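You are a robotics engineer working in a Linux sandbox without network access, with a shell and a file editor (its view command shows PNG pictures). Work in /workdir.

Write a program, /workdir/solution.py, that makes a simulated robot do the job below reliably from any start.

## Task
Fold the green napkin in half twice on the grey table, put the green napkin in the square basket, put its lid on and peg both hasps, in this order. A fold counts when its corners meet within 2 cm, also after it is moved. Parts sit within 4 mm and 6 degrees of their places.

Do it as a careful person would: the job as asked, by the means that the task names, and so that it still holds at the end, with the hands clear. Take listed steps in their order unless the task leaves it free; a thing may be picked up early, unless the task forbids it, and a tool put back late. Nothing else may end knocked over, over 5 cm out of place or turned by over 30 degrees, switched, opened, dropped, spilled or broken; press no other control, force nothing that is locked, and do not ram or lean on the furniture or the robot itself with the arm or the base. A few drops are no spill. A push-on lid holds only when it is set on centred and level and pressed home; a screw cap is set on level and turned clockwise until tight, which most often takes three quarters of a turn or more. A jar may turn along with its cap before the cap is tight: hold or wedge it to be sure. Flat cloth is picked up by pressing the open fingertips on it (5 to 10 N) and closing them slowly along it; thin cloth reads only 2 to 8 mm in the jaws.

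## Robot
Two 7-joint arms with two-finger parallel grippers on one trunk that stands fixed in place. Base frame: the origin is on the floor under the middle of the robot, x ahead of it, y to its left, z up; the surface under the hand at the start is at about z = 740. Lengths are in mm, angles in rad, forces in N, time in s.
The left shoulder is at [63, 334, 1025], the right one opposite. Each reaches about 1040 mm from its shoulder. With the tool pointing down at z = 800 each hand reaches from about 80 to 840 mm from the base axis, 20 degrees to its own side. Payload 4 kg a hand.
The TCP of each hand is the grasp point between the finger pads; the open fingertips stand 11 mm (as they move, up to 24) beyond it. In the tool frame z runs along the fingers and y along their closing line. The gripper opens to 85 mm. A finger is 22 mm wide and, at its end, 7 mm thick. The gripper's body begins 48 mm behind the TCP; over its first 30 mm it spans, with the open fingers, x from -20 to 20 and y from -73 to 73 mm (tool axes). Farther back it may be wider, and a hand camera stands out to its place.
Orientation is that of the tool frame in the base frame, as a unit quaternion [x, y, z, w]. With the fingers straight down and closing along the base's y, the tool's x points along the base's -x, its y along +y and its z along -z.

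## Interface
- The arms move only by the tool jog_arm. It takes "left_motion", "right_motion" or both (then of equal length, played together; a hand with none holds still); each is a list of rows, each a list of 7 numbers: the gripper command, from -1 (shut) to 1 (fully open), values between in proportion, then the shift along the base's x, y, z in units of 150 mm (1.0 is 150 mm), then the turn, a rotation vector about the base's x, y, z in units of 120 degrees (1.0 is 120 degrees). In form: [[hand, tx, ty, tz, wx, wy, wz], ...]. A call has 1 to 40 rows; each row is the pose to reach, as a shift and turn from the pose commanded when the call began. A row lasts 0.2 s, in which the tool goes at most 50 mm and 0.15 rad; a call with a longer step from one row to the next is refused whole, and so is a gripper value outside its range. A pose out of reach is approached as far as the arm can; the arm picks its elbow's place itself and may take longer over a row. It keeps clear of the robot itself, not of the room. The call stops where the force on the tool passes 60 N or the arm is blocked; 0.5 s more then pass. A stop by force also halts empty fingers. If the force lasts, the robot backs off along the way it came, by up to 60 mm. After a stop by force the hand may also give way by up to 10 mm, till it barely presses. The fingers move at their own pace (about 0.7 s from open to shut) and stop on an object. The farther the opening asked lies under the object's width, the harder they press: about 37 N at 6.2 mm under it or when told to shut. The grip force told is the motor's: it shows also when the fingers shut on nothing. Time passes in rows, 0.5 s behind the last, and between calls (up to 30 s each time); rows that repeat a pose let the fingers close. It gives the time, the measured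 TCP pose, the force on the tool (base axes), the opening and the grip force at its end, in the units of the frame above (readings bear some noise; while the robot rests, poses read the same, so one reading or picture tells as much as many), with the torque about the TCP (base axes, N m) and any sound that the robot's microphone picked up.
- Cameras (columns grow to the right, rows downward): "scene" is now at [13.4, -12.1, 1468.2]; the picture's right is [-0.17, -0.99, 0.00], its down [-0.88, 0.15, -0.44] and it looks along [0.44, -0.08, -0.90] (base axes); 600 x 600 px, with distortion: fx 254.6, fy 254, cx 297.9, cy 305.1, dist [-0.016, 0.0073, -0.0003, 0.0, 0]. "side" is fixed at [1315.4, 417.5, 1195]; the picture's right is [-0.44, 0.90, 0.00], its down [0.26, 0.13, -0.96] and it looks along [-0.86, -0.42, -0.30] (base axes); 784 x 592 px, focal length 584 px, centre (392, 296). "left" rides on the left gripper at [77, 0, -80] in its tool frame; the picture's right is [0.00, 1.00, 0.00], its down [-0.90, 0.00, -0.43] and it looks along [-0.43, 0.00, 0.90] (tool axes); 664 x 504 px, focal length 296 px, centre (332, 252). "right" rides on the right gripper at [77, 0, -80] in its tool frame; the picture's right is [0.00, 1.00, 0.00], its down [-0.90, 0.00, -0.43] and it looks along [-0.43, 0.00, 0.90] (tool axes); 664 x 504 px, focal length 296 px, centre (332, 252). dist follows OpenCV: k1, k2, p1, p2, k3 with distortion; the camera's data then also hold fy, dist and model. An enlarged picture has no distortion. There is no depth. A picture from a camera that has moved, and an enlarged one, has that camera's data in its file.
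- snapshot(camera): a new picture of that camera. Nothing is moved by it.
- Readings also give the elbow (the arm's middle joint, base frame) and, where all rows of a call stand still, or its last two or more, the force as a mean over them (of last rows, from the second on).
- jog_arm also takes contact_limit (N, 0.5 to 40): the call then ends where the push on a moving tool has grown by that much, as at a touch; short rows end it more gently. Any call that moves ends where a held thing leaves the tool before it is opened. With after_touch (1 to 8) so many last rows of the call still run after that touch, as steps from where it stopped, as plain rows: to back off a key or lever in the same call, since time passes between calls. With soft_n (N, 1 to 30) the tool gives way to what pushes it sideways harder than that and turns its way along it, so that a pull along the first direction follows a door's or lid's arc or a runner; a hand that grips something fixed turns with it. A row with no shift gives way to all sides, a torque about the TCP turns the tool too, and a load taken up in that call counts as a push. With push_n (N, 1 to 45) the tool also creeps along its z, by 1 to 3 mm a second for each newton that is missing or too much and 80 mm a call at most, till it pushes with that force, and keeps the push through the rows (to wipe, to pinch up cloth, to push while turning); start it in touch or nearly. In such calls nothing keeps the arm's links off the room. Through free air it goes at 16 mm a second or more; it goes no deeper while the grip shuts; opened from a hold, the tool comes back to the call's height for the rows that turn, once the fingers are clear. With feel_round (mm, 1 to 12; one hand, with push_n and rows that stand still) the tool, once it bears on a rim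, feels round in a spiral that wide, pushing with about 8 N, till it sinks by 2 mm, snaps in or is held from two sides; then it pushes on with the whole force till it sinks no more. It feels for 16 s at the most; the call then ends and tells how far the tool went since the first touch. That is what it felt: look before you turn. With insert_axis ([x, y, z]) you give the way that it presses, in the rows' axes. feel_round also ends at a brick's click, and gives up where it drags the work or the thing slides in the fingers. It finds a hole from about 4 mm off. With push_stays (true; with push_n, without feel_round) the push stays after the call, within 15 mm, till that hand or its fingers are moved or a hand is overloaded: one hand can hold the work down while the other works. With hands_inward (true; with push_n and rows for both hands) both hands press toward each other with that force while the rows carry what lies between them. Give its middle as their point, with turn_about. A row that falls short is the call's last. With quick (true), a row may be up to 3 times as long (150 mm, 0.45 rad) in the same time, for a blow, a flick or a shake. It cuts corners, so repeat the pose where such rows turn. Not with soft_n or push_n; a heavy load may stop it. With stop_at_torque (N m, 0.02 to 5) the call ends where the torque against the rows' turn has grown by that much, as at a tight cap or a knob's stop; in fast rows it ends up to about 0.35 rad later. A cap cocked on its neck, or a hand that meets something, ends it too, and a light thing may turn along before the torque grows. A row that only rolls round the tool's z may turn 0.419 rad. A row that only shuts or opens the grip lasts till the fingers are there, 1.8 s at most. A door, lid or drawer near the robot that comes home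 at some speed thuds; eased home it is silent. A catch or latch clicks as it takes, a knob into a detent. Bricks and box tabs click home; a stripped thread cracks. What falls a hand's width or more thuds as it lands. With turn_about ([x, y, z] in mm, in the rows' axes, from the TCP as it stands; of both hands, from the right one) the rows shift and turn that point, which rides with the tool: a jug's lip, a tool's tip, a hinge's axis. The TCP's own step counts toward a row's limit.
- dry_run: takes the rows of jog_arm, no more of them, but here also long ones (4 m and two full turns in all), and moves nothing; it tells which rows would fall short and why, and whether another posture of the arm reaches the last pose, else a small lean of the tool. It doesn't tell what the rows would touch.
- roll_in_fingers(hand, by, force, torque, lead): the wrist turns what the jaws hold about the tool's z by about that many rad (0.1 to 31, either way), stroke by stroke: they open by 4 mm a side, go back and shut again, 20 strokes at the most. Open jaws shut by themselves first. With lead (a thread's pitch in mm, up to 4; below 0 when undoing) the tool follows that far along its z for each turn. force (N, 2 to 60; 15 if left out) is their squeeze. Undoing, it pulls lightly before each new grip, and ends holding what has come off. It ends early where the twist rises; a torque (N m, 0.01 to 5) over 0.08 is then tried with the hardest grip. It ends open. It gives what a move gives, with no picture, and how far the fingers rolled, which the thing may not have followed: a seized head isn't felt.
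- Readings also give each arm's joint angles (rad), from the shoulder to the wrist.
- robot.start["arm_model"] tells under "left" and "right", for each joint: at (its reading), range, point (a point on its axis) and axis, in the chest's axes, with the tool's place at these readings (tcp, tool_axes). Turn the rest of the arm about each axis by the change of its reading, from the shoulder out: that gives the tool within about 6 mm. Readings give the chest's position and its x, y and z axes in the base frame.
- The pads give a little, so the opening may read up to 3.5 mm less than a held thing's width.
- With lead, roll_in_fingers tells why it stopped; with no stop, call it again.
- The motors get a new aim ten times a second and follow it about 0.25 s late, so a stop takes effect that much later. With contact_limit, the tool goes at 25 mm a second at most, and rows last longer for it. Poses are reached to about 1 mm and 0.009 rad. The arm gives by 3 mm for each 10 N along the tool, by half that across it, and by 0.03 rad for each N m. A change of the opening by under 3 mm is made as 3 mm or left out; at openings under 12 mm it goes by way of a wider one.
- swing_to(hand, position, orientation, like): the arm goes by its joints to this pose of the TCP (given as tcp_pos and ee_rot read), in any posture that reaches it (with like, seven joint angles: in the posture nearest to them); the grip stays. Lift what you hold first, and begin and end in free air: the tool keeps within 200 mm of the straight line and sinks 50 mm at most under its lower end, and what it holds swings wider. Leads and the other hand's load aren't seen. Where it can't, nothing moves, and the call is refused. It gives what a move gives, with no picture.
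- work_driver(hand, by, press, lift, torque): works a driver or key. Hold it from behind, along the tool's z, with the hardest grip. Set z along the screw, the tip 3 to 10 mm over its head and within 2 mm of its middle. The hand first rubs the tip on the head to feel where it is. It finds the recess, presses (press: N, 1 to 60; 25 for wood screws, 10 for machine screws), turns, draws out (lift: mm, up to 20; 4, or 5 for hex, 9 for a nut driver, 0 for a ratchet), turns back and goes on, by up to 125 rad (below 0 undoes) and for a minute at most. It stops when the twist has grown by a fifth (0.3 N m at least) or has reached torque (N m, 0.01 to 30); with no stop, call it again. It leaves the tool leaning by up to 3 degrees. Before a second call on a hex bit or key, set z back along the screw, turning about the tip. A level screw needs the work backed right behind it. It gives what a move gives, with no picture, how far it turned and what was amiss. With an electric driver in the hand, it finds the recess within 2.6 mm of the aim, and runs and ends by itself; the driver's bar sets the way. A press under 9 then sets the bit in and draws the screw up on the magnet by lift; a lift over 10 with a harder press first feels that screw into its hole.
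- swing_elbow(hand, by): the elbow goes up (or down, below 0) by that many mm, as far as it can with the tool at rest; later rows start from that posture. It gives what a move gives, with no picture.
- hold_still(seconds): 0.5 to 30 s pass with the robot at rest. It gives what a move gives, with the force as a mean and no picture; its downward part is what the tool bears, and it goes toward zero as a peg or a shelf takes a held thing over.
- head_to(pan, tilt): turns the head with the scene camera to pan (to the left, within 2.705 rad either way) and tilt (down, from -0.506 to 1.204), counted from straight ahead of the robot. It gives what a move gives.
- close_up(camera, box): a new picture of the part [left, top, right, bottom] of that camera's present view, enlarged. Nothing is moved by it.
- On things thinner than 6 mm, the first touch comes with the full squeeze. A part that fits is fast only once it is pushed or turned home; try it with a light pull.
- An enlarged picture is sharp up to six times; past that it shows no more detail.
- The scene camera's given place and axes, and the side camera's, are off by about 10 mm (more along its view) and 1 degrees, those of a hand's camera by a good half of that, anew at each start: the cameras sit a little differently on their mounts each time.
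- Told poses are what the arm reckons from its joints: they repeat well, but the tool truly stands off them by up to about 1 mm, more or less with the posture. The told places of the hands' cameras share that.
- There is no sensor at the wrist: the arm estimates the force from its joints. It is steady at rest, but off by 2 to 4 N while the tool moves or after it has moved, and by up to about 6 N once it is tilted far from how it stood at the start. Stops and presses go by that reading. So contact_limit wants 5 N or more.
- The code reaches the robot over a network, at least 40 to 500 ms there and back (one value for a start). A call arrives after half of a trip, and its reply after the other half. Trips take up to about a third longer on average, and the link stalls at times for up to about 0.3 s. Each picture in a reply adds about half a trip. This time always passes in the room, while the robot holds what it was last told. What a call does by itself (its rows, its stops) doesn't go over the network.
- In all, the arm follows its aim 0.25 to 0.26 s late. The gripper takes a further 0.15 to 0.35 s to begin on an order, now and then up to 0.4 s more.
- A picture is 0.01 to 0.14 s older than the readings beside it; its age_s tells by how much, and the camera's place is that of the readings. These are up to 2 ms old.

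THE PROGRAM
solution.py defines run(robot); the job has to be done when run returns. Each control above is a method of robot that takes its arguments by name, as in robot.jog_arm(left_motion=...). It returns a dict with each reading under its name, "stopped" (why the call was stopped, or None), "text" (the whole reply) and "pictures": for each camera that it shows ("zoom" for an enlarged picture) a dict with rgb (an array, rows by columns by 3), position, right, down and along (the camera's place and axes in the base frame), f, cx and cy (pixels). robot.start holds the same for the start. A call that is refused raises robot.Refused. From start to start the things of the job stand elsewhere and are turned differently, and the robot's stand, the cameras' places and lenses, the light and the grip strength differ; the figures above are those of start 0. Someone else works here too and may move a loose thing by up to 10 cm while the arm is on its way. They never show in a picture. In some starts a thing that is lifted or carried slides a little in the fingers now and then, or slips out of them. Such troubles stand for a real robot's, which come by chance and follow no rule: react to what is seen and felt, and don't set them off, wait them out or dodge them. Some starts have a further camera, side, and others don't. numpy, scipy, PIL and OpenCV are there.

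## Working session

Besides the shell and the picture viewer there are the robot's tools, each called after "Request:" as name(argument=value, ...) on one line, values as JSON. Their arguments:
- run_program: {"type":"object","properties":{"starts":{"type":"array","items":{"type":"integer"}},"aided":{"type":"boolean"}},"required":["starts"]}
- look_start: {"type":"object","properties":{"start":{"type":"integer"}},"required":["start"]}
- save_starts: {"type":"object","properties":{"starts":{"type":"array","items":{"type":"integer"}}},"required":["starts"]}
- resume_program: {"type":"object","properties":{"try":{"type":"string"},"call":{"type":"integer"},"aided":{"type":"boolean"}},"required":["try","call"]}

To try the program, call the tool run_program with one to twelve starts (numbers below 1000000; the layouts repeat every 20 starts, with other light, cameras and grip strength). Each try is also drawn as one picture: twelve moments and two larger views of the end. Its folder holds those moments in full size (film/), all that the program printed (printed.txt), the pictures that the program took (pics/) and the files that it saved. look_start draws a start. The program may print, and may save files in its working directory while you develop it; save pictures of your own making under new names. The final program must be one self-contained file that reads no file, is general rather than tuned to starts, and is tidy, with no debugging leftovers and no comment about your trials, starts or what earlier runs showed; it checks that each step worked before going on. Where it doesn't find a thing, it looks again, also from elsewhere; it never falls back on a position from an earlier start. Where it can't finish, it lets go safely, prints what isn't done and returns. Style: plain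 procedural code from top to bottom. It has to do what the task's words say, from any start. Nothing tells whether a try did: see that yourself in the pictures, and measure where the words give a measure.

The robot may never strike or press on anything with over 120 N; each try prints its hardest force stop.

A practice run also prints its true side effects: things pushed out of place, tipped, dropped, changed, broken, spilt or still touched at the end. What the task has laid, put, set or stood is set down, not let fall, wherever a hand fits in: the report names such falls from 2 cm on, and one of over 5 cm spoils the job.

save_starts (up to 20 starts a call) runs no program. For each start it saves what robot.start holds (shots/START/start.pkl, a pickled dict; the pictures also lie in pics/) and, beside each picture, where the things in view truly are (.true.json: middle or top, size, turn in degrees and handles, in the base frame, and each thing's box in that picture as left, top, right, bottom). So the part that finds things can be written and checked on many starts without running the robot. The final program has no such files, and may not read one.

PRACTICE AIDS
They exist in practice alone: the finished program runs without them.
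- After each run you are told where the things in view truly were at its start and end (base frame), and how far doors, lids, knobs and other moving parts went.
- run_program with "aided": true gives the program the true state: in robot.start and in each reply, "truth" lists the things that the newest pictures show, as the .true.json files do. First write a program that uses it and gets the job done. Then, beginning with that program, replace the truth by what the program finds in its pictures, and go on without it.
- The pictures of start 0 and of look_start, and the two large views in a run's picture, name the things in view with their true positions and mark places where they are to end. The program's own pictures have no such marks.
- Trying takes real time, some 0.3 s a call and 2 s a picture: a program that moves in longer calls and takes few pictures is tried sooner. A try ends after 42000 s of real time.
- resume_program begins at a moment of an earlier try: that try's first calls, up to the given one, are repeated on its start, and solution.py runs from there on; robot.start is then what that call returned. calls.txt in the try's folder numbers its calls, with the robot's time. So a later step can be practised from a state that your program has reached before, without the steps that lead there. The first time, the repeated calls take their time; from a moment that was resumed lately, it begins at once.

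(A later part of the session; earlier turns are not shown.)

```bash
cd /workdir; mkdir -p tools v; cat > tools/mont.py <<'E'
import sys,cv2,numpy as np
def mont(ims,cols,w=None,labels=None):
    ims=[cv2.imread(i) if isinstance(i,str) else i for i in ims]
    ims=[i if i.ndim==3 else cv2.cvtColor(i,cv2.COLOR_GRAY2BGR) for i in ims]
    if w: ims=[cv2.resize(i,(w,int(i.shape[0]*w/i.shape[1])),interpolation=cv2.INTER_AREA if w<i.shape[1] else cv2.INTER_CUBIC) for i in ims]
    H=max(i.shape[0] for i in ims);W=max(i.shape[1] for i in ims)
    rows=(len(ims)+cols-1)//cols
    o=np.zeros((rows*H,cols*W,3),np.uint8)
    for k,i in enumerate(ims):
        y,x=k//cols*H,k%cols*W
        o[y:y+i.shape[0],x:x+i.shape[1]]=i
        if labels: 
            cv2.putText(o,str(labels[k]),(x+4,y+16),0,.5,(0,0,0),3);cv2.putText(o,str(labels[k]),(x+4,y+16),0,.5,(255,255,255),1)
    return o
if __name__=='__main__':
    out,cols,w=sys.argv[1],int(sys.argv[2]),int(sys.argv[3])
    fs=sys.argv[4:]
    cv2.imwrite(out,mont(fs,cols,w,[f[-32:] for f in fs]))
E
python3 tools/mont.py v/a.png 3 600 $(for i in 1 2 3 4 5 6 7 8 9; do echo shots/$i/pics/000_scene.png; done)
python3 tools/mont.py v/b.png 3 600 $(for i in 10 11 12 13 14 15 16 17 18; do echo shots/$i/pics/000_scene.png; done)
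python3 - <<'E'
import json,glob
for s in range(20):
    T={}
    for f in glob.glob(f'shots/{s}/pics/*.true.json'):
        d=json.load(open(f))
        d=d if isinstance(d,list) else d.get('things',d)
        for t in d:
            t=dict(t);t.pop('box',None)
            T[json.dumps(t)]=1
    print(s)
    for t in sorted(T): print('   ',t)
E
```

```text
0
    {"name": "basket peg", "centre": [317.0, -258.0, 760.0], "size": [23.0, 23.0, 40.0], "yaw": -106.0, "tilt": 0, "foot_top_z": [740.0, 780.0]}
    {"name": "basket peg", "centre": [328.0, -425.0, 760.0], "size": [23.0, 23.0, 40.0], "yaw": -88.0, "tilt": 0, "foot_top_z": [740.0, 780.0]}
    {"name": "folded blue t-shirt", "centre": [480.0, -613.0, 750.0], "size": [189.0, 229.0, 21.0], "yaw": -91.0, "tilt": 0, "foot_top_z": [738.0, 762.0]}
    {"name": "folded blue t-shirt", "centre": [481.0, -605.0, 771.0], "size": [189.0, 229.0, 21.0], "yaw": -89.0, "tilt": 0, "foot_top_z": [761.0, 782.0]}
    {"name": "green napkin", "centre": [549.0, -29.0, 759.0], "corners": [[681.0, 85.0, 741.0], [661.0, 101.0, 741.0], [452.0, -64.0, 754.0], [576.0, -165.0, 741.0]], "top_z": 807.0, "own_corners": [[519.0, -17.0, 741.0], [460.0, -105.0, 741.0], [591.0, -159.0, 741.0], [664.0, 84.0, 741.0]], "lies_open": 0.33}
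    {"name": "grey table", "top": [635.0, -140.0, 740.0], "size": [1340.0, 690.0], "yaw": -90.0}
    {"name": "plaited basket", "centre": [550.0, -334.0, 770.0], "size": [236.0, 304.0, 60.0], "yaw": -77.0, "tilt": 0, "foot_top_z": [740.0, 800.0]}
    {"name": "plaited lid", "centre": [472.0, 316.0, 759.0], "size": [236.0, 304.0, 38.0], "yaw": -21.0, "tilt": 0, "foot_top_z": [740.0, 778.0]}
    {"name": "square basket", "top": [550.0, -334.0, 745.0], "size": [224.0, 224.0], "yaw": -77.0}
1
    {"name": "basket peg", "centre": [335.0, -392.0, 760.0], "size": [23.0, 23.0, 40.0], "yaw": -70.0, "tilt": 0, "foot_top_z": [740.0, 780.0]}
    {"name": "basket peg", "centre": [336.0, -244.0, 760.0], "size": [23.0, 23.0, 40.0], "yaw": -100.0, "tilt": 0, "foot_top_z": [740.0, 780.0]}
    {"name": "folded blue t-shirt", "centre": [480.0, -563.0, 750.0], "size": [189.0, 229.0, 21.0], "yaw": -91.0, "tilt": 0, "foot_top_z": [738.0, 762.0]}
    {"name": "folded blue t-shirt", "centre": [481.0, -555.0, 771.0], "size": [189.0, 229.0, 21.0], "yaw": -89.0, "tilt": 0, "foot_top_z": [761.0, 782.0]}
    {"name": "green napkin", "centre": [577.0, 64.0, 759.0], "corners": [[711.0, 83.0, 741.0], [600.0, 175.0, 761.0], [473.0, -6.0, 773.0], [644.0, -52.0, 752.0]], "top_z": 802.0, "own_corners": [[541.0, 78.0, 741.0], [473.0, -6.0, 773.0], [640.0, -43.0, 741.0], [623.0, 178.0, 741.0]], "lies_open": 0.3}
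    {"name": "grey table", "top": [635.0, -90.0, 740.0], "size": [1340.0, 690.0], "yaw": -90.0}
    {"name": "plaited basket", "centre": [571.0, -274.0, 770.0], "size": [236.0, 304.0, 60.0], "yaw": -82.0, "tilt": 0, "foot_top_z": [740.0, 800.0]}
    {"name": "plaited lid", "centre": [495.0, 358.0, 759.0], "size": [236.0, 304.0, 38.0], "yaw": 107.0, "tilt": 0, "foot_top_z": [740.0, 778.0]}
    {"name": "square basket", "top": [571.0, -274.0, 745.0], "size": [224.0, 224.0], "yaw": -82.0}
2
    {"name": "basket peg", "centre": [293.0, -307.0, 760.0], "size": [23.0, 23.0, 40.0], "yaw": -96.0, "tilt": 0, "foot_top_z": [740.0, 780.0]}
    {"name": "basket peg", "centre": [299.0, -487.0, 760.0], "size": [23.0, 23.0, 40.0], "yaw": -54.0, "tilt": 0, "foot_top_z": [740.0, 780.0]}
    {"name": "folded blue t-shirt", "centre": [430.0, -663.0, 750.0], "size": [189.0, 229.0, 21.0], "yaw": -91.0, "tilt": 0, "foot_top_z": [738.0, 762.0]}
    {"name": "folded blue t-shirt", "centre": [431.0, -655.0, 771.0], "size": [189.0, 229.0, 21.0], "yaw": -89.0, "tilt": 0, "foot_top_z": [761.0, 782.0]}
    {"name": "green napkin", "centre": [503.0, -96.0, 760.0], "corners": [[636.0, -46.0, 743.0], [436.0, -38.0, 753.0], [404.0, -176.0, 768.0], [560.0, -223.0, 741.0]], "top_z": 798.0, "own_corners": [[466.0, -87.0, 741.0], [404.0, -176.0, 768.0], [572.0, -212.0, 741.0], [565.0, -17.0, 741.0]], "lies_open": 0.3}
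    {"name": "grey table", "top": [585.0, -190.0, 740.0], "size": [1340.0, 690.0], "yaw": -90.0}
    {"name": "plaited basket", "centre": [474.0, -359.0, 770.0], "size": [236.0, 304.0, 60.0], "yaw": 178.0, "tilt": 0, "foot_top_z": [740.0, 800.0]}
    {"name": "plaited lid", "centre": [437.0, 256.0, 759.0], "size": [236.0, 304.0, 38.0], "yaw": -118.0, "tilt": 0, "foot_top_z": [740.0, 778.0]}
    {"name": "small yellow t-shirt", "centre": [793.0, -681.0, 772.0], "corners": [[892.0, -725.0, 742.0], [722.0, -581.0, 744.0], [692.0, -630.0, 744.0], [840.0, -799.0, 748.0]], "top_z": 851.0, "own_corners": [[714.0, -686.0, 741.0], [786.0, -677.0, 741.0], [842.0, -779.0, 741.0], [738.0, -604.0, 741.0]], "lies_open": 0.2, "neck": [877.0, -703.0, 745.0]}
    {"name": "square basket", "top": [474.0, -359.0, 745.0], "size": [224.0, 224.0], "yaw": 178.0}
3
    {"name": "basket peg", "centre": [278.0, -239.0, 760.0], "size": [23.0, 23.0, 40.0], "yaw": -99.0, "tilt": 0, "foot_top_z": [740.0, 780.0]}
    {"name": "basket peg", "centre": [301.0, -356.0, 760.0], "size": [23.0, 23.0, 40.0], "yaw": -96.0, "tilt": 0, "foot_top_z": [740.0, 780.0]}
    {"name": "folded blue t-shirt", "centre": [430.0, -563.0, 750.0], "size": [189.0, 229.0, 21.0], "yaw": -91.0, "tilt": 0, "foot_top_z": [738.0, 762.0]}
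    {"name": "folded blue t-shirt", "centre": [431.0, -555.0, 771.0], "size": [189.0, 229.0, 21.0], "yaw": -89.0, "tilt": 0, "foot_top_z": [761.0, 782.0]}
    {"name": "green napkin", "centre": [521.0, 63.0, 760.0], "corners": [[644.0, 126.0, 741.0], [583.0, 188.0, 750.0], [425.0, 8.0, 741.0], [590.0, -63.0, 754.0]], "top_z": 798.0, "own_corners": [[479.0, 77.0, 741.0], [425.0, 8.0, 741.0], [584.0, -25.0, 741.0], [581.0, 173.0, 741.0]], "lies_open": 0.32}
    {"name": "grey table", "top": [585.0, -90.0, 740.0], "size": [1340.0, 690.0], "yaw": -90.0}
    {"name": "plaited basket", "centre": [500.0, -276.0, 770.0], "size": [236.0, 304.0, 60.0], "yaw": -84.0, "tilt": 0, "foot_top_z": [740.0, 800.0]}
    {"name": "plaited lid", "centre": [429.0, 355.0, 759.0], "size": [236.0, 304.0, 38.0], "yaw": -77.0, "tilt": 0, "foot_top_z": [740.0, 778.0]}
    {"name": "small yellow t-shirt", "centre": [793.0, -581.0, 772.0], "corners": [[892.0, -625.0, 742.0], [722.0, -481.0, 744.0], [692.0, -530.0, 744.0], [840.0, -698.0, 748.0]], "top_z": 851.0, "own_corners": [[714.0, -585.0, 741.0], [786.0, -577.0, 741.0], [842.0, -679.0, 741.0], [738.0, -504.0, 741.0]], "lies_open": 0.2, "neck": [877.0, -603.0, 745.0]}
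    {"name": "square basket", "top": [500.0, -276.0, 745.0], "size": [224.0, 224.0], "yaw": -84.0}
4
    {"name": "basket peg", "centre": [326.0, -348.0, 760.0], "size": [23.0, 23.0, 40.0], "yaw": -72.0, "tilt": 0, "foot_top_z": [740.0, 780.0]}
    {"name": "basket peg", "centre": [333.0, -222.0, 760.0], "size": [23.0, 23.0, 40.0], "yaw": -105.0, "tilt": 0, "foot_top_z": [740.0, 780.0]}
    {"name": "folded blue t-shirt", "centre": [480.0, -563.0, 750.0], "size": [189.0, 229.0, 21.0], "yaw": -91.0, "tilt": 0, "foot_top_z": [738.0, 762.0]}
    {"name": "folded blue t-shirt", "centre": [481.0, -555.0, 771.0], "size": [189.0, 229.0, 21.0], "yaw": -89.0, "tilt": 0, "foot_top_z": [761.0, 782.0]}
    {"name": "green napkin", "centre": [530.0, -9.0, 758.0], "corners": [[658.0, 129.0, 741.0], [619.0, 136.0, 741.0], [434.0, -81.0, 741.0], [598.0, -152.0, 752.0]], "top_z": 809.0, "own_corners": [[501.0, 0.0, 741.0], [434.0, -81.0, 741.0], [612.0, -126.0, 741.0], [640.0, 124.0, 741.0]], "lies_open": 0.37}
    {"name": "grey table", "top": [635.0, -90.0, 740.0], "size": [1340.0, 690.0], "yaw": -90.0}
    {"name": "plaited basket", "centre": [572.0, -274.0, 770.0], "size": [236.0, 304.0, 60.0], "yaw": -7.0, "tilt": 0, "foot_top_z": [740.0, 800.0]}
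    {"name": "plaited lid", "centre": [464.0, 422.0, 759.0], "size": [236.0, 304.0, 38.0], "yaw": -149.0, "tilt": 0, "foot_top_z": [740.0, 778.0]}
    {"name": "square basket", "top": [572.0, -274.0, 745.0], "size": [224.0, 224.0], "yaw": -7.0}
5
    {"name": "basket peg", "centre": [367.0, -447.0, 760.0], "size": [23.0, 23.0, 40.0], "yaw": -85.0, "tilt": 0, "foot_top_z": [740.0, 780.0]}
    {"name": "basket peg", "centre": [406.0, -317.0, 760.0], "size": [23.0, 23.0, 40.0], "yaw": -92.0, "tilt": 0, "foot_top_z": [740.0, 780.0]}
    {"name": "folded blue t-shirt", "centre": [530.0, -663.0, 750.0], "size": [189.0, 229.0, 21.0], "yaw": -91.0, "tilt": 0, "foot_top_z": [738.0, 762.0]}
    {"name": "folded blue t-shirt", "centre": [531.0, -655.0, 771.0], "size": [189.0, 229.0, 21.0], "yaw": -89.0, "tilt": 0, "foot_top_z": [761.0, 782.0]}
    {"name": "green napkin", "centre": [636.0, -98.0, 762.0], "corners": [[732.0, -16.0, 741.0], [531.0, -78.0, 741.0], [535.0, -171.0, 769.0], [720.0, -195.0, 745.0]], "top_z": 800.0, "own_corners": [[593.0, -81.0, 741.0], [535.0, -171.0, 769.0], [680.0, -165.0, 741.0], [667.0, -22.0, 741.0]], "lies_open": 0.27}
    {"name": "grey table", "top": [685.0, -190.0, 740.0], "size": [1340.0, 690.0], "yaw": -90.0}
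    {"name": "plaited basket", "centre": [611.0, -371.0, 770.0], "size": [236.0, 304.0, 60.0], "yaw": -95.0, "tilt": 0, "foot_top_z": [740.0, 800.0]}
    {"name": "plaited lid", "centre": [538.0, 281.0, 759.0], "size": [236.0, 304.0, 38.0], "yaw": -93.0, "tilt": 0, "foot_top_z": [740.0, 778.0]}
    {"name": "square basket", "top": [611.0, -371.0, 745.0], "size": [224.0, 224.0], "yaw": -95.0}
6
    {"name": "basket peg", "centre": [287.0, -444.0, 760.0], "size": [23.0, 23.0, 40.0], "yaw": -89.0, "tilt": 0, "foot_top_z": [740.0, 780.0]}
    {"name": "basket peg", "centre": [306.0, -303.0, 760.0], "size": [23.0, 23.0, 40.0], "yaw": -115.0, "tilt": 0, "foot_top_z": [740.0, 780.0]}
    {"name": "folded blue t-shirt", "centre": [430.0, -613.0, 750.0], "size": [189.0, 229.0, 21.0], "yaw": -91.0, "tilt": 0, "foot_top_z": [738.0, 762.0]}
    {"name": "folded blue t-shirt", "centre": [431.0, -605.0, 771.0], "size": [189.0, 229.0, 21.0], "yaw": -89.0, "tilt": 0, "foot_top_z": [761.0, 782.0]}
    {"name": "green napkin", "centre": [450.0, -59.0, 759.0], "corners": [[595.0, 16.0, 741.0], [378.0, 13.0, 741.0], [350.0, -127.0, 756.0], [511.0, -192.0, 757.0]], "top_z": 799.0, "own_corners": [[432.0, -29.0, 741.0], [350.0, -119.0, 741.0], [485.0, -195.0, 741.0], [565.0, 42.0, 741.0]], "lies_open": 0.35}
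    {"name": "grey table", "top": [585.0, -140.0, 740.0], "size": [1340.0, 690.0], "yaw": -90.0}
    {"name": "plaited basket", "centre": [506.0, -314.0, 770.0], "size": [236.0, 304.0, 60.0], "yaw": -84.0, "tilt": 0, "foot_top_z": [740.0, 800.0]}
    {"name": "plaited lid", "centre": [436.0, 302.0, 759.0], "size": [236.0, 304.0, 38.0], "yaw": 58.0, "tilt": 0, "foot_top_z": [740.0, 778.0]}
    {"name": "square basket", "top": [506.0, -314.0, 745.0], "size": [224.0, 224.0], "yaw": -84.0}
7
    {"name": "basket peg", "centre": [286.0, -498.0, 760.0], "size": [23.0, 23.0, 40.0], "yaw": -88.0, "tilt": 0, "foot_top_z": [740.0, 780.0]}
    {"name": "basket peg", "centre": [310.0, -307.0, 760.0], "size": [23.0, 23.0, 40.0], "yaw": -127.0, "tilt": 0, "foot_top_z": [740.0, 780.0]}
    {"name": "folded blue t-shirt", "centre": [430.0, -663.0, 750.0], "size": [189.0, 229.0, 21.0], "yaw": -91.0, "tilt": 0, "foot_top_z": [738.0, 762.0]}
    {"name": "folded blue t-shirt", "centre": [431.0, -655.0, 771.0], "size": [189.0, 229.0, 21.0], "yaw": -89.0, "tilt": 0, "foot_top_z": [761.0, 782.0]}
    {"name": "green napkin", "centre": [480.0, -50.0, 759.0], "corners": [[632.0, -15.0, 745.0], [560.0, 82.0, 741.0], [374.0, -96.0, 741.0], [566.0, -173.0, 750.0]], "top_z": 807.0, "own_corners": [[446.0, -35.0, 742.0], [374.0, -96.0, 741.0], [546.0, -136.0, 741.0], [570.0, 68.0, 741.0]], "lies_open": 0.36}
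    {"name": "grey table", "top": [585.0, -190.0, 740.0], "size": [1340.0, 690.0], "yaw": -90.0}
    {"name": "plaited basket", "centre": [497.0, -365.0, 770.0], "size": [236.0, 304.0, 60.0], "yaw": 178.0, "tilt": 0, "foot_top_z": [740.0, 800.0]}
    {"name": "plaited lid", "centre": [437.0, 277.0, 759.0], "size": [236.0, 304.0, 38.0], "yaw": 145.0, "tilt": 0, "foot_top_z": [740.0, 778.0]}
    {"name": "small yellow t-shirt", "centre": [793.0, -681.0, 772.0], "corners": [[892.0, -725.0, 742.0], [722.0, -581.0, 744.0], [692.0, -630.0, 744.0], [840.0, -799.0, 748.0]], "top_z": 851.0, "own_corners": [[714.0, -686.0, 741.0], [786.0, -677.0, 741.0], [842.0, -779.0, 741.0], [738.0, -604.0, 741.0]], "lies_open": 0.2, "neck": [877.0, -703.0, 745.0]}
    {"name": "square basket", "top": [497.0, -365.0, 745.0], "size": [224.0, 224.0], "yaw": 178.0}
8
    {"name": "basket peg", "centre": [281.0, -406.0, 760.0], "size": [23.0, 23.0, 40.0], "yaw": -83.0, "tilt": 0, "foot_top_z": [740.0, 780.0]}
    {"name": "basket peg", "centre": [292.0, -280.0, 760.0], "size": [23.0, 23.0, 40.0], "yaw": -106.0, "tilt": 0, "foot_top_z": [740.0, 780.0]}
    {"name": "folded blue t-shirt", "centre": [430.0, -613.0, 750.0], "size": [189.0, 229.0, 21.0], "yaw": -91.0, "tilt": 0, "foot_top_z": [738.0, 762.0]}
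    {"name": "folded blue t-shirt", "centre": [431.0, -605.0, 771.0], "size": [189.0, 229.0, 21.0], "yaw": -89.0, "tilt": 0, "foot_top_z": [761.0, 782.0]}
    {"name": "green napkin", "centre": [423.0, 21.0, 760.0], "corners": [[565.0, 116.0, 746.0], [490.0, 136.0, 741.0], [323.0, -33.0, 789.0], [473.0, -107.0, 763.0]], "top_z": 801.0, "own_corners": [[402.0, 35.0, 741.0], [327.0, -40.0, 741.0], [480.0, -101.0, 741.0], [542.0, 140.0, 741.0]], "lies_open": 0.34}
    {"name": "grey table", "top": [585.0, -140.0, 740.0], "size": [1340.0, 690.0], "yaw": -90.0}
    {"name": "plaited basket", "centre": [498.0, -323.0, 770.0], "size": [236.0, 304.0, 60.0], "yaw": -98.0, "tilt": 0, "foot_top_z": [740.0, 800.0]}
    {"name": "plaited lid", "centre": [414.0, 309.0, 759.0], "size": [236.0, 304.0, 38.0], "yaw": 168.0, "tilt": 0, "foot_top_z": [740.0, 778.0]}
    {"name": "square basket", "top": [498.0, -323.0, 745.0], "size": [224.0, 224.0], "yaw": -98.0}
9
    {"name": "basket peg", "centre": [343.0, -225.0, 760.0], "size": [23.0, 23.0, 40.0], "yaw": -59.0, "tilt": 0, "foot_top_z": [740.0, 780.0]}
    {"name": "basket peg", "centre": [358.0, -392.0, 760.0], "size": [23.0, 23.0, 40.0], "yaw": -69.0, "tilt": 0, "foot_top_z": [740.0, 780.0]}
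    {"name": "folded blue t-shirt", "centre": [480.0, -563.0, 750.0], "size": [189.0, 229.0, 21.0], "yaw": -91.0, "tilt": 0, "foot_top_z": [738.0, 762.0]}
    {"name": "folded blue t-shirt", "centre": [481.0, -555.0, 771.0], "size": [189.0, 229.0, 21.0], "yaw": -89.0, "tilt": 0, "foot_top_z": [761.0, 782.0]}
    {"name": "green napkin", "centre": [568.0, 9.0, 759.0], "corners": [[718.0, 33.0, 757.0], [621.0, 117.0, 744.0], [459.0, -59.0, 749.0], [600.0, -146.0, 741.0]], "top_z": 801.0, "own_corners": [[525.0, 31.0, 741.0], [459.0, -59.0, 749.0], [600.0, -146.0, 741.0], [663.0, 107.0, 741.0]], "lies_open": 0.34}
    {"name": "grey table", "top": [635.0, -90.0, 740.0], "size": [1340.0, 690.0], "yaw": -90.0}
    {"name": "plaited basket", "centre": [577.0, -287.0, 770.0], "size": [236.0, 304.0, 60.0], "yaw": -87.0, "tilt": 0, "foot_top_z": [740.0, 800.0]}
    {"name": "plaited lid", "centre": [487.0, 410.0, 759.0], "size": [236.0, 304.0, 38.0], "yaw": -106.0, "tilt": 0, "foot_top_z": [740.0, 778.0]}
    {"name": "square basket", "top": [577.0, -287.0, 745.0], "size": [224.0, 224.0], "yaw": -87.0}
10
    {"name": "basket peg", "centre": [325.0, -434.0, 760.0], "size": [23.0, 23.0, 40.0], "yaw": -101.0, "tilt": 0, "foot_top_z": [740.0, 780.0]}
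    {"name": "basket peg", "centre": [340.0, -286.0, 760.0], "size": [23.0, 23.0, 40.0], "yaw": -101.0, "tilt": 0, "foot_top_z": [740.0, 780.0]}
    {"name": "folded blue t-shirt", "centre": [480.0, -613.0, 750.0], "size": [189.0, 229.0, 21.0], "yaw": -91.0, "tilt": 0, "foot_top_z": [738.0, 762.0]}
    {"name": "folded blue t-shirt", "centre": [481.0, -605.0, 771.0], "size": [189.0, 229.0, 21.0], "yaw": -89.0, "tilt": 0, "foot_top_z": [761.0, 782.0]}
    {"name": "green napkin", "centre": [570.0, 10.0, 757.0], "corners": [[683.0, 102.0, 741.0], [595.0, 131.0, 744.0], [485.0, -81.0, 741.0], [661.0, -107.0, 752.0]], "top_z": 797.0, "own_corners": [[535.0, 23.0, 741.0], [485.0, -81.0, 741.0], [668.0, -80.0, 741.0], [624.0, 110.0, 741.0]], "lies_open": 0.32}
    {"name": "grey table", "top": [635.0, -140.0, 740.0], "size": [1340.0, 690.0], "yaw": -90.0}
    {"name": "plaited basket", "centre": [564.0, -326.0, 770.0], "size": [236.0, 304.0, 60.0], "yaw": -78.0, "tilt": 0, "foot_top_z": [740.0, 800.0]}
    {"name": "plaited lid", "centre": [449.0, 349.0, 759.0], "size": [236.0, 304.0, 38.0], "yaw": 176.0, "tilt": 0, "foot_top_z": [740.0, 778.0]}
    {"name": "square basket", "top": [564.0, -326.0, 745.0], "size": [224.0, 224.0], "yaw": -78.0}
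11
    {"name": "basket peg", "centre": [286.0, -364.0, 760.0], "size": [23.0, 23.0, 40.0], "yaw": -77.0, "tilt": 0, "foot_top_z": [740.0, 780.0]}
    {"name": "basket peg", "centre": [292.0, -243.0, 760.0], "size": [23.0, 23.0, 40.0], "yaw": -120.0, "tilt": 0, "foot_top_z": [740.0, 780.0]}
    {"name": "folded blue t-shirt", "centre": [430.0, -563.0, 750.0], "size": [189.0, 229.0, 21.0], "yaw": -91.0, "tilt": 0, "foot_top_z": [738.0, 762.0]}
    {"name": "folded blue t-shirt", "centre": [431.0, -555.0, 771.0], "size": [189.0, 229.0, 21.0], "yaw": -89.0, "tilt": 0, "foot_top_z": [761.0, 782.0]}
    {"name": "green napkin", "centre": [510.0, 70.0, 760.0], "corners": [[639.0, 133.0, 742.0], [442.0, 122.0, 753.0], [401.0, 12.0, 741.0], [566.0, -30.0, 746.0]], "top_z": 807.0, "own_corners": [[474.0, 86.0, 741.0], [401.0, 12.0, 741.0], [566.0, -30.0, 746.0], [576.0, 137.0, 741.0]], "lies_open": 0.26}
    {"name": "grey table", "top": [585.0, -90.0, 740.0], "size": [1340.0, 690.0], "yaw": -90.0}
    {"name": "plaited basket", "centre": [527.0, -251.0, 770.0], "size": [236.0, 304.0, 60.0], "yaw": 111.0, "tilt": 0, "foot_top_z": [740.0, 800.0]}
    {"name": "plaited lid", "centre": [437.0, 362.0, 759.0], "size": [236.0, 304.0, 38.0], "yaw": 10.0, "tilt": 0, "foot_top_z": [740.0, 778.0]}
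    {"name": "square basket", "top": [527.0, -251.0, 745.0], "size": [224.0, 224.0], "yaw": 111.0}
12
    {"name": "basket peg", "centre": [406.0, -340.0, 760.0], "size": [23.0, 23.0, 40.0], "yaw": -95.0, "tilt": 0, "foot_top_z": [740.0, 780.0]}
    {"name": "basket peg", "centre": [407.0, -184.0, 760.0], "size": [23.0, 23.0, 40.0], "yaw": -91.0, "tilt": 0, "foot_top_z": [740.0, 780.0]}
    {"name": "folded blue t-shirt", "centre": [530.0, -513.0, 750.0], "size": [189.0, 229.0, 21.0], "yaw": -91.0, "tilt": 0, "foot_top_z": [738.0, 762.0]}
    {"name": "folded blue t-shirt", "centre": [531.0, -505.0, 771.0], "size": [189.0, 229.0, 21.0], "yaw": -89.0, "tilt": 0, "foot_top_z": [761.0, 782.0]}
    {"name": "green napkin", "centre": [551.0, 123.0, 760.0], "corners": [[694.0, 145.0, 747.0], [654.0, 219.0, 741.0], [444.0, 95.0, 741.0], [570.0, -26.0, 741.0]], "top_z": 794.0, "own_corners": [[523.0, 160.0, 741.0], [444.0, 95.0, 741.0], [570.0, -26.0, 741.0], [627.0, 196.0, 741.0]], "lies_open": 0.31}
    {"name": "grey table", "top": [685.0, -40.0, 740.0], "size": [1340.0, 690.0], "yaw": -90.0}
    {"name": "plaited basket", "centre": [615.0, -208.0, 770.0], "size": [236.0, 304.0, 60.0], "yaw": -103.0, "tilt": 0, "foot_top_z": [740.0, 800.0]}
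    {"name": "plaited lid", "centre": [530.0, 414.0, 759.0], "size": [236.0, 304.0, 38.0], "yaw": 172.0, "tilt": 0, "foot_top_z": [740.0, 778.0]}
    {"name": "square basket", "top": [615.0, -208.0, 745.0], "size": [224.0, 224.0], "yaw": -103.0}
13
    {"name": "basket peg", "centre": [339.0, -385.0, 760.0], "size": [23.0, 23.0, 40.0], "yaw": -94.0, "tilt": 0, "foot_top_z": [740.0, 780.0]}
    {"name": "basket peg", "centre": [350.0, -252.0, 760.0], "size": [23.0, 23.0, 40.0], "yaw": -83.0, "tilt": 0, "foot_top_z": [740.0, 780.0]}
    {"name": "folded blue t-shirt", "centre": [480.0, -563.0, 750.0], "size": [189.0, 229.0, 21.0], "yaw": -91.0, "tilt": 0, "foot_top_z": [738.0, 762.0]}
    {"name": "folded blue t-shirt", "centre": [481.0, -555.0, 771.0], "size": [189.0, 229.0, 21.0], "yaw": -89.0, "tilt": 0, "foot_top_z": [761.0, 782.0]}
    {"name": "green napkin", "centre": [541.0, 16.0, 758.0], "corners": [[690.0, 44.0, 743.0], [606.0, 133.0, 741.0], [433.0, -15.0, 741.0], [607.0, -115.0, 741.0]], "top_z": 799.0, "own_corners": [[506.0, 38.0, 741.0], [433.0, -15.0, 741.0], [618.0, -83.0, 741.0], [617.0, 119.0, 741.0]], "lies_open": 0.34}
    {"name": "grey table", "top": [635.0, -90.0, 740.0], "size": [1340.0, 690.0], "yaw": -90.0}
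    {"name": "plaited basket", "centre": [584.0, -287.0, 770.0], "size": [236.0, 304.0, 60.0], "yaw": -97.0, "tilt": 0, "foot_top_z": [740.0, 800.0]}
    {"name": "plaited lid", "centre": [496.0, 360.0, 759.0], "size": [236.0, 304.0, 38.0], "yaw": -18.0, "tilt": 0, "foot_top_z": [740.0, 778.0]}
    {"name": "square basket", "top": [584.0, -287.0, 745.0], "size": [224.0, 224.0], "yaw": -97.0}
14
    {"name": "basket peg", "centre": [326.0, -399.0, 760.0], "size": [23.0, 23.0, 40.0], "yaw": -118.0, "tilt": 0, "foot_top_z": [740.0, 780.0]}
    {"name": "basket peg", "centre": [361.0, -279.0, 760.0], "size": [23.0, 23.0, 40.0], "yaw": -98.0, "tilt": 0, "foot_top_z": [740.0, 780.0]}
    {"name": "folded blue t-shirt", "centre": [480.0, -613.0, 750.0], "size": [189.0, 229.0, 21.0], "yaw": -91.0, "tilt": 0, "foot_top_z": [738.0, 762.0]}
    {"name": "folded blue t-shirt", "centre": [481.0, -605.0, 771.0], "size": [189.0, 229.0, 21.0], "yaw": -89.0, "tilt": 0, "foot_top_z": [761.0, 782.0]}
    {"name": "green napkin", "centre": [475.0, -41.0, 760.0], "corners": [[614.0, -27.0, 741.0], [546.0, 57.0, 751.0], [367.0, -67.0, 742.0], [493.0, -180.0, 743.0]], "top_z": 800.0, "own_corners": [[439.0, -23.0, 741.0], [367.0, -67.0, 742.0], [518.0, -159.0, 741.0], [560.0, 29.0, 741.0]], "lies_open": 0.31}
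    {"name": "grey table", "top": [635.0, -140.0, 740.0], "size": [1340.0, 690.0], "yaw": -90.0}
    {"name": "plaited basket", "centre": [574.0, -292.0, 770.0], "size": [236.0, 304.0, 60.0], "yaw": 11.0, "tilt": 0, "foot_top_z": [740.0, 800.0]}
    {"name": "plaited lid", "centre": [464.0, 329.0, 759.0], "size": [236.0, 304.0, 38.0], "yaw": 13.0, "tilt": 0, "foot_top_z": [740.0, 778.0]}
    {"name": "square basket", "top": [574.0, -292.0, 745.0], "size": [224.0, 224.0], "yaw": 11.0}
15
    {"name": "basket peg", "centre": [274.0, -224.0, 760.0], "size": [23.0, 23.0, 40.0], "yaw": -123.0, "tilt": 0, "foot_top_z": [740.0, 780.0]}
    {"name": "basket peg", "centre": [296.0, -369.0, 760.0], "size": [23.0, 23.0, 40.0], "yaw": -88.0, "tilt": 0, "foot_top_z": [740.0, 780.0]}
    {"name": "folded blue t-shirt", "centre": [430.0, -563.0, 750.0], "size": [189.0, 229.0, 21.0], "yaw": -91.0, "tilt": 0, "foot_top_z": [738.0, 762.0]}
    {"name": "folded blue t-shirt", "centre": [431.0, -555.0, 771.0], "size": [189.0, 229.0, 21.0], "yaw": -89.0, "tilt": 0, "foot_top_z": [761.0, 782.0]}
    {"name": "green napkin", "centre": [423.0, -6.0, 760.0], "corners": [[576.0, 16.0, 744.0], [370.0, 75.0, 741.0], [313.0, -36.0, 741.0], [473.0, -139.0, 756.0]], "top_z": 810.0, "own_corners": [[390.0, 26.0, 741.0], [313.0, -36.0, 741.0], [475.0, -99.0, 741.0], [523.0, 46.0, 741.0]], "lies_open": 0.31}
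    {"name": "grey table", "top": [585.0, -90.0, 740.0], "size": [1340.0, 690.0], "yaw": -90.0}
    {"name": "plaited basket", "centre": [472.0, -259.0, 770.0], "size": [236.0, 304.0, 60.0], "yaw": -10.0, "tilt": 0, "foot_top_z": [740.0, 800.0]}
    {"name": "plaited lid", "centre": [429.0, 356.0, 759.0], "size": [236.0, 304.0, 38.0], "yaw": -162.0, "tilt": 0, "foot_top_z": [740.0, 778.0]}
    {"name": "square basket", "top": [472.0, -259.0, 745.0], "size": [224.0, 224.0], "yaw": -10.0}
16
    {"name": "basket peg", "centre": [279.0, -260.0, 760.0], "size": [23.0, 23.0, 40.0], "yaw": -89.0, "tilt": 0, "foot_top_z": [740.0, 780.0]}
    {"name": "basket peg", "centre": [319.0, -142.0, 760.0], "size": [23.0, 23.0, 40.0], "yaw": -115.0, "tilt": 0, "foot_top_z": [740.0, 780.0]}
    {"name": "folded blue t-shirt", "centre": [430.0, -463.0, 750.0], "size": [189.0, 229.0, 21.0], "yaw": -91.0, "tilt": 0, "foot_top_z": [738.0, 762.0]}
    {"name": "folded blue t-shirt", "centre": [431.0, -455.0, 771.0], "size": [189.0, 229.0, 21.0], "yaw": -89.0, "tilt": 0, "foot_top_z": [761.0, 782.0]}
    {"name": "green napkin", "centre": [529.0, 102.0, 762.0], "corners": [[665.0, 121.0, 753.0], [550.0, 206.0, 757.0], [430.0, 27.0, 762.0], [590.0, -33.0, 741.0]], "top_z": 807.0, "own_corners": [[494.0, 115.0, 741.0], [430.0, 27.0, 762.0], [590.0, -33.0, 741.0], [565.0, 187.0, 741.0]], "lies_open": 0.31}
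    {"name": "grey table", "top": [585.0, 10.0, 740.0], "size": [1340.0, 690.0], "yaw": -90.0}
    {"name": "plaited basket", "centre": [528.0, -202.0, 770.0], "size": [236.0, 304.0, 60.0], "yaw": -92.0, "tilt": 0, "foot_top_z": [740.0, 800.0]}
    {"name": "plaited lid", "centre": [434.0, 456.0, 759.0], "size": [236.0, 304.0, 38.0], "yaw": 57.0, "tilt": 0, "foot_top_z": [740.0, 778.0]}
    {"name": "small yellow t-shirt", "centre": [793.0, -481.0, 772.0], "corners": [[892.0, -525.0, 742.0], [722.0, -381.0, 744.0], [692.0, -430.0, 744.0], [840.0, -599.0, 748.0]], "top_z": 851.0, "own_corners": [[714.0, -486.0, 741.0], [786.0, -477.0, 741.0], [842.0, -579.0, 741.0], [738.0, -404.0, 741.0]], "lies_open": 0.2, "neck": [877.0, -503.0, 745.0]}
    {"name": "square basket", "top": [528.0, -202.0, 745.0], "size": [224.0, 224.0], "yaw": -92.0}
17
    {"name": "basket peg", "centre": [221.0, -326.0, 760.0], "size": [23.0, 23.0, 40.0], "yaw": -103.0, "tilt": 0, "foot_top_z": [740.0, 780.0]}
    {"name": "basket peg", "centre": [222.0, -201.0, 760.0], "size": [23.0, 23.0, 40.0], "yaw": -100.0, "tilt": 0, "foot_top_z": [740.0, 780.0]}
    {"name": "folded blue t-shirt", "centre": [380.0, -513.0, 750.0], "size": [189.0, 229.0, 21.0], "yaw": -91.0, "tilt": 0, "foot_top_z": [738.0, 762.0]}
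    {"name": "folded blue t-shirt", "centre": [381.0, -505.0, 771.0], "size": [189.0, 229.0, 21.0], "yaw": -89.0, "tilt": 0, "foot_top_z": [761.0, 782.0]}
    {"name": "green napkin", "centre": [473.0, 129.0, 761.0], "corners": [[550.0, 218.0, 741.0], [470.0, 237.0, 770.0], [388.0, 34.0, 776.0], [543.0, -24.0, 741.0]], "top_z": 804.0, "own_corners": [[438.0, 147.0, 741.0], [388.0, 34.0, 776.0], [543.0, -24.0, 741.0], [532.0, 216.0, 741.0]], "lies_open": 0.29}
    {"name": "grey table", "top": [535.0, -40.0, 740.0], "size": [1340.0, 690.0], "yaw": -90.0}
    {"name": "plaited basket", "centre": [477.0, -249.0, 770.0], "size": [236.0, 304.0, 60.0], "yaw": -97.0, "tilt": 0, "foot_top_z": [740.0, 800.0]}
    {"name": "plaited lid", "centre": [398.0, 428.0, 759.0], "size": [236.0, 304.0, 38.0], "yaw": 154.0, "tilt": 0, "foot_top_z": [740.0, 778.0]}
    {"name": "small yellow t-shirt", "centre": [743.0, -531.0, 772.0], "corners": [[842.0, -575.0, 742.0], [672.0, -431.0, 744.0], [642.0, -480.0, 744.0], [790.0, -649.0, 748.0]], "top_z": 851.0, "own_corners": [[664.0, -536.0, 741.0], [736.0, -527.0, 741.0], [792.0, -629.0, 741.0], [688.0, -454.0, 741.0]], "lies_open": 0.2, "neck": [827.0, -553.0, 745.0]}
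    {"name": "square basket", "top": [477.0, -249.0, 745.0], "size": [224.0, 224.0], "yaw": -97.0}
18
    {"name": "basket peg", "centre": [322.0, -309.0, 760.0], "size": [23.0, 23.0, 40.0], "yaw": -111.0, "tilt": 0, "foot_top_z": [740.0, 780.0]}
    {"name": "basket peg", "centre": [352.0, -168.0, 760.0], "size": [23.0, 23.0, 40.0], "yaw": -112.0, "tilt": 0, "foot_top_z": [740.0, 780.0]}
    {"name": "folded blue t-shirt", "centre": [480.0, -513.0, 750.0], "size": [189.0, 229.0, 21.0], "yaw": -91.0, "tilt": 0, "foot_top_z": [738.0, 762.0]}
    {"name": "folded blue t-shirt", "centre": [481.0, -505.0, 771.0], "size": [189.0, 229.0, 21.0], "yaw": -89.0, "tilt": 0, "foot_top_z": [761.0, 782.0]}
    {"name": "green napkin", "centre": [563.0, 142.0, 763.0], "corners": [[699.0, 210.0, 748.0], [618.0, 254.0, 750.0], [457.0, 89.0, 741.0], [616.0, 25.0, 741.0]], "top_z": 804.0, "own_corners": [[527.0, 160.0, 741.0], [457.0, 89.0, 741.0], [626.0, 39.0, 741.0], [640.0, 231.0, 741.0]], "lies_open": 0.29}
    {"name": "grey table", "top": [635.0, -40.0, 740.0], "size": [1340.0, 690.0], "yaw": -90.0}
    {"name": "plaited basket", "centre": [570.0, -264.0, 770.0], "size": [236.0, 304.0, 60.0], "yaw": -91.0, "tilt": 0, "foot_top_z": [740.0, 800.0]}
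    {"name": "plaited lid", "centre": [495.0, 421.0, 759.0], "size": [236.0, 304.0, 38.0], "yaw": -18.0, "tilt": 0, "foot_top_z": [740.0, 778.0]}
    {"name": "square basket", "top": [570.0, -264.0, 745.0], "size": [224.0, 224.0], "yaw": -91.0}
19
    {"name": "basket peg", "centre": [319.0, -372.0, 760.0], "size": [23.0, 23.0, 40.0], "yaw": -88.0, "tilt": 0, "foot_top_z": [740.0, 780.0]}
    {"name": "basket peg", "centre": [364.0, -504.0, 760.0], "size": [23.0, 23.0, 40.0], "yaw": -86.0, "tilt": 0, "foot_top_z": [740.0, 780.0]}
    {"name": "folded blue t-shirt", "centre": [480.0, -713.0, 750.0], "size": [189.0, 229.0, 21.0], "yaw": -91.0, "tilt": 0, "foot_top_z": [738.0, 762.0]}
    {"name": "folded blue t-shirt", "centre": [481.0, -705.0, 771.0], "size": [189.0, 229.0, 21.0], "yaw": -89.0, "tilt": 0, "foot_top_z": [761.0, 782.0]}
    {"name": "green napkin", "centre": [567.0, -49.0, 757.0], "corners": [[700.0, 25.0, 741.0], [631.0, 87.0, 747.0], [464.0, -101.0, 757.0], [634.0, -177.0, 756.0]], "top_z": 792.0, "own_corners": [[529.0, -41.0, 741.0], [466.0, -95.0, 741.0], [631.0, -156.0, 741.0], [656.0, 64.0, 741.0]], "lies_open": 0.35}
    {"name": "grey table", "top": [635.0, -240.0, 740.0], "size": [1340.0, 690.0], "yaw": -90.0}
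    {"name": "plaited basket", "centre": [564.0, -446.0, 770.0], "size": [236.0, 304.0, 60.0], "yaw": -98.0, "tilt": 0, "foot_top_z": [740.0, 800.0]}
    {"name": "plaited lid", "centre": [487.0, 236.0, 759.0], "size": [236.0, 304.0, 38.0], "yaw": -71.0, "tilt": 0, "foot_top_z": [740.0, 778.0]}
    {"name": "square basket", "top": [564.0, -446.0, 745.0], "size": [224.0, 224.0], "yaw": -98.0}
```

View /workdir/v/a.png

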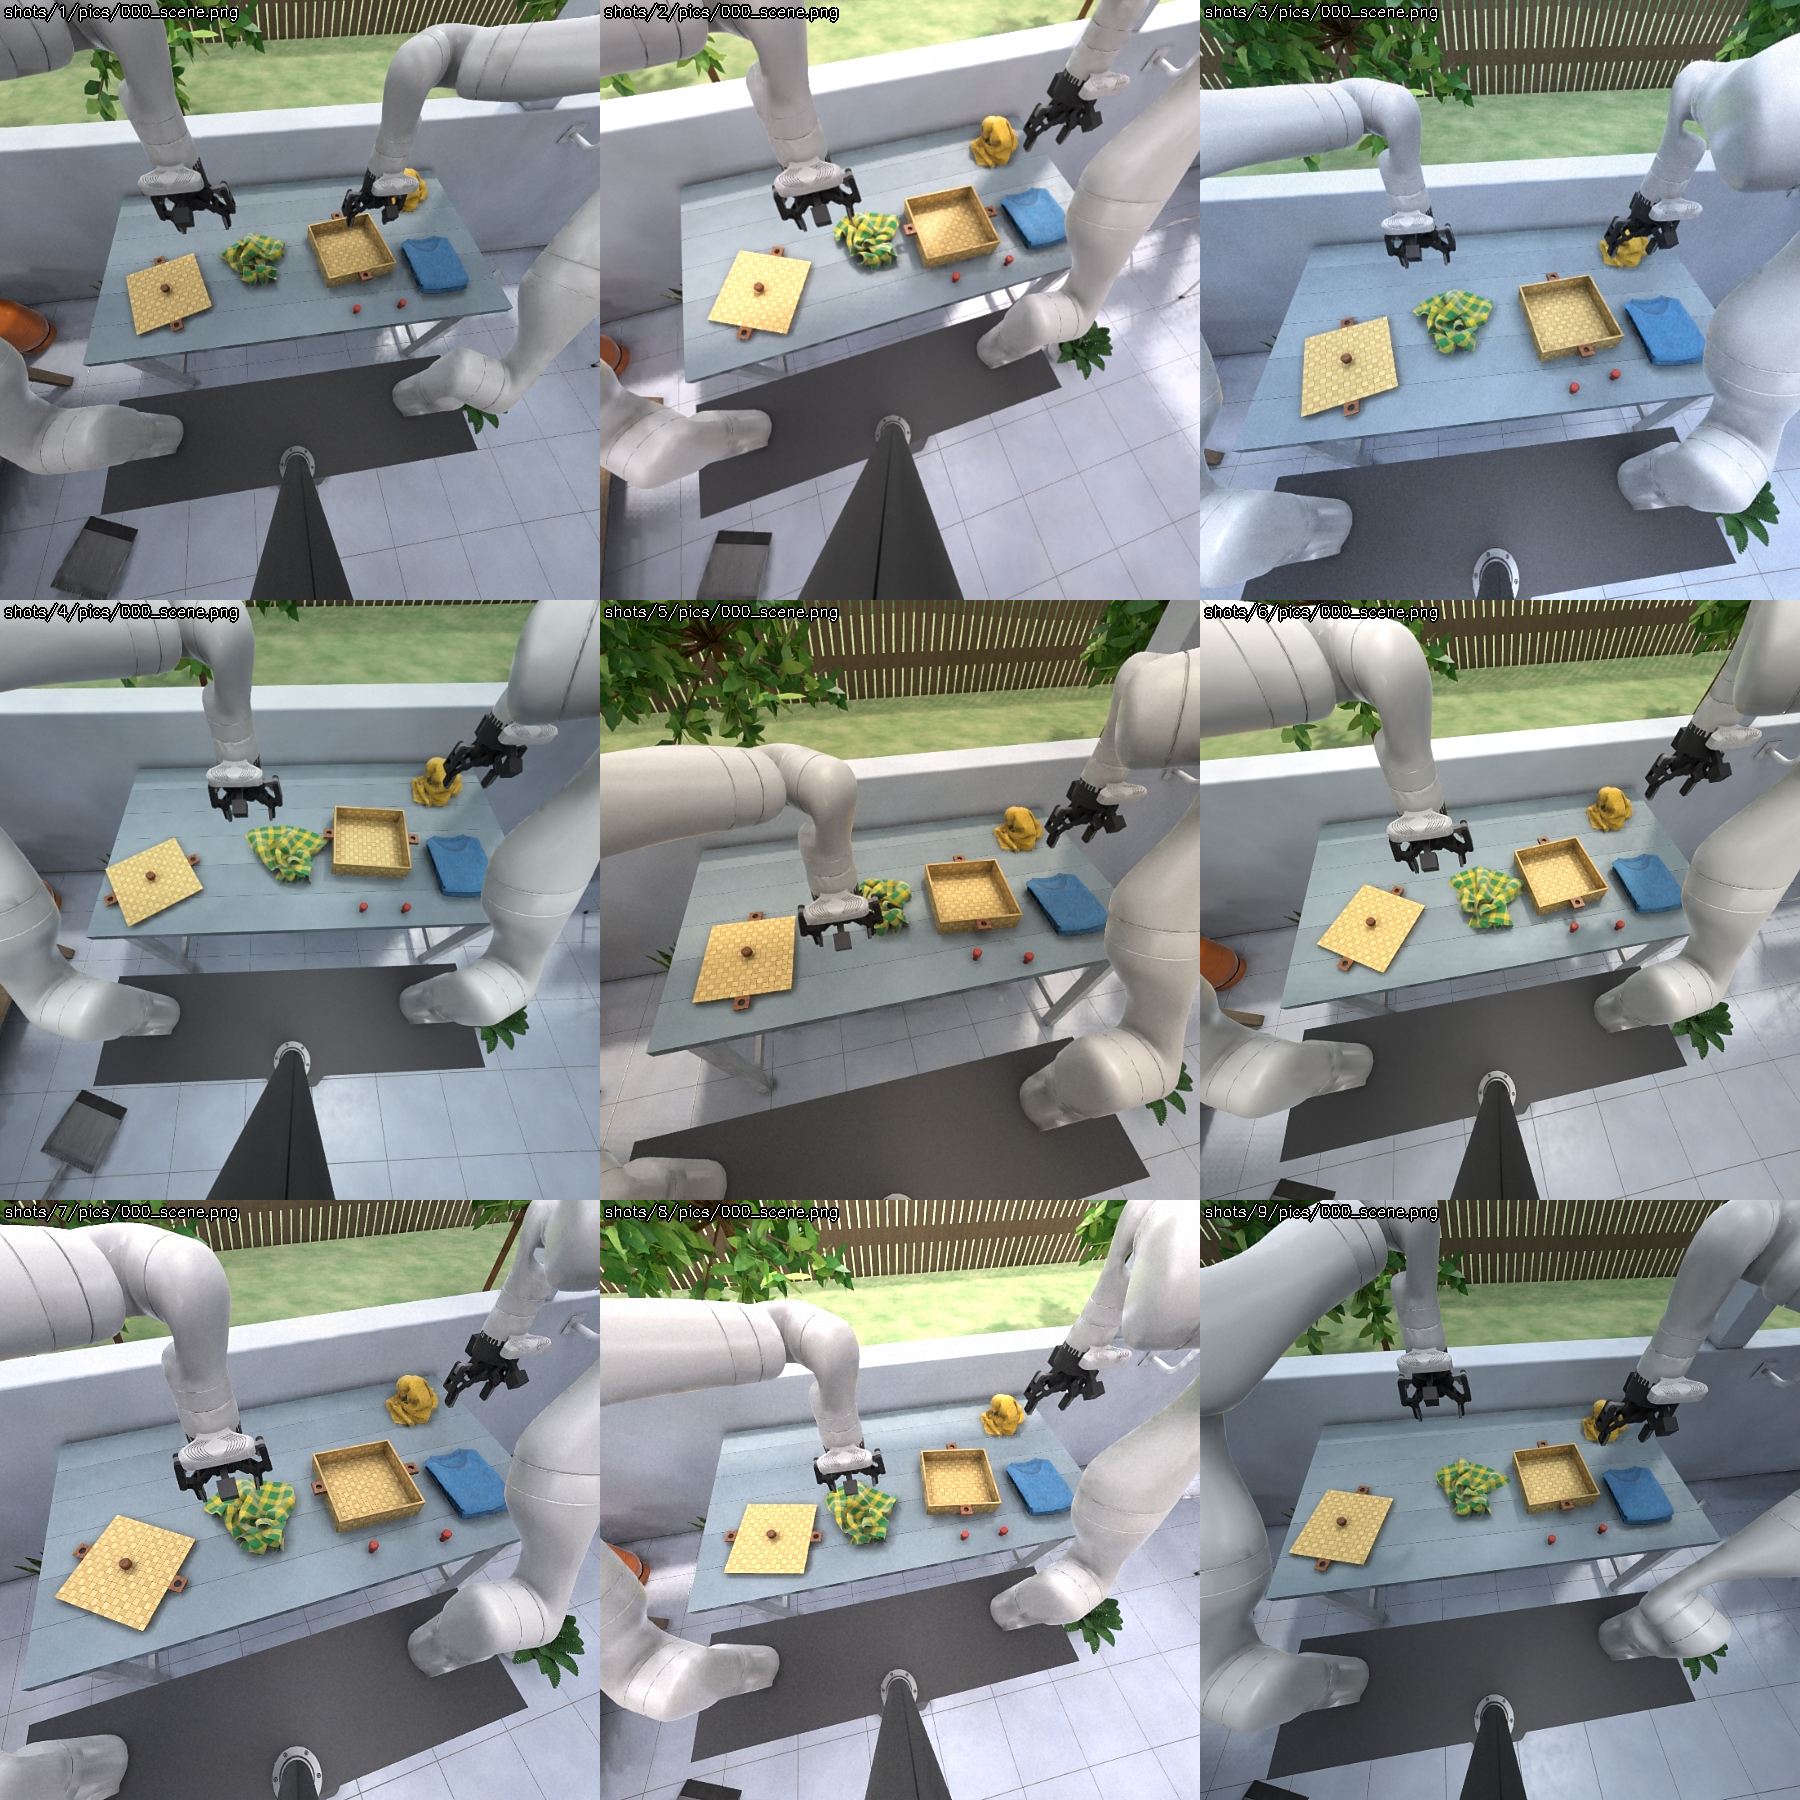

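```bash
cd /workdir; cat > solution.py <<'E'
import numpy as np, time, cv2
from scipy.spatial.transform import Rotation as R
def run(robot):
    s=robot.start
    print([k for k in s])
    print(dir(robot))
    t=time.time()
    r=robot.jog_arm(left_motion=[[1,0.2*i,-0.05*i,-0.1*i,0,0,0] for i in range(1,6)])
    print(time.time()-t,r['text'],list(r['pictures']), [k for k in r])
    t=time.time()
    r=robot.snapshot(camera='left')
    print(time.time()-t,r['text'],list(r['pictures']))
    t=time.time()
    r=robot.close_up(camera='left',box=[200,20,460,280])
    print(time.time()-t,r['text'],list(r['pictures']))
    print({k:(v.shape if k=='rgb' else v) for k,v in r['pictures']['zoom'].items()})
    print(r.get('truth'))
    r=robot.close_up(camera='right',box=[270,140,380,250])
    print({k:(v.shape if k=='rgb' else v) for k,v in r['pictures']['zoom'].items()})
    r=robot.close_up(camera='side',box=[460,350,700,490])
    print({k:(v.shape if k=='rgb' else v) for k,v in r['pictures']['zoom'].items()})
    r=robot.close_up(camera='side',box=[100,280,340,420])
    r=robot.close_up(camera='scene',box=[120,200,420,350])
    print({k:(v.shape if k=='rgb' else v) for k,v in r['pictures']['zoom'].items()})
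    r=robot.close_up(camera='side',box=[280,290,360,350])
    print({k:(v.shape if k=='rgb' else v) for k,v in r['pictures']['zoom'].items()})
    r=robot.dry_run(left_motion=[[1,0,0,0,0,0,0.5]])
    print(r['text'])
    r=robot.hold_still(seconds=0.5)
    print(r['text'])
E
```

```text
(no output)
```

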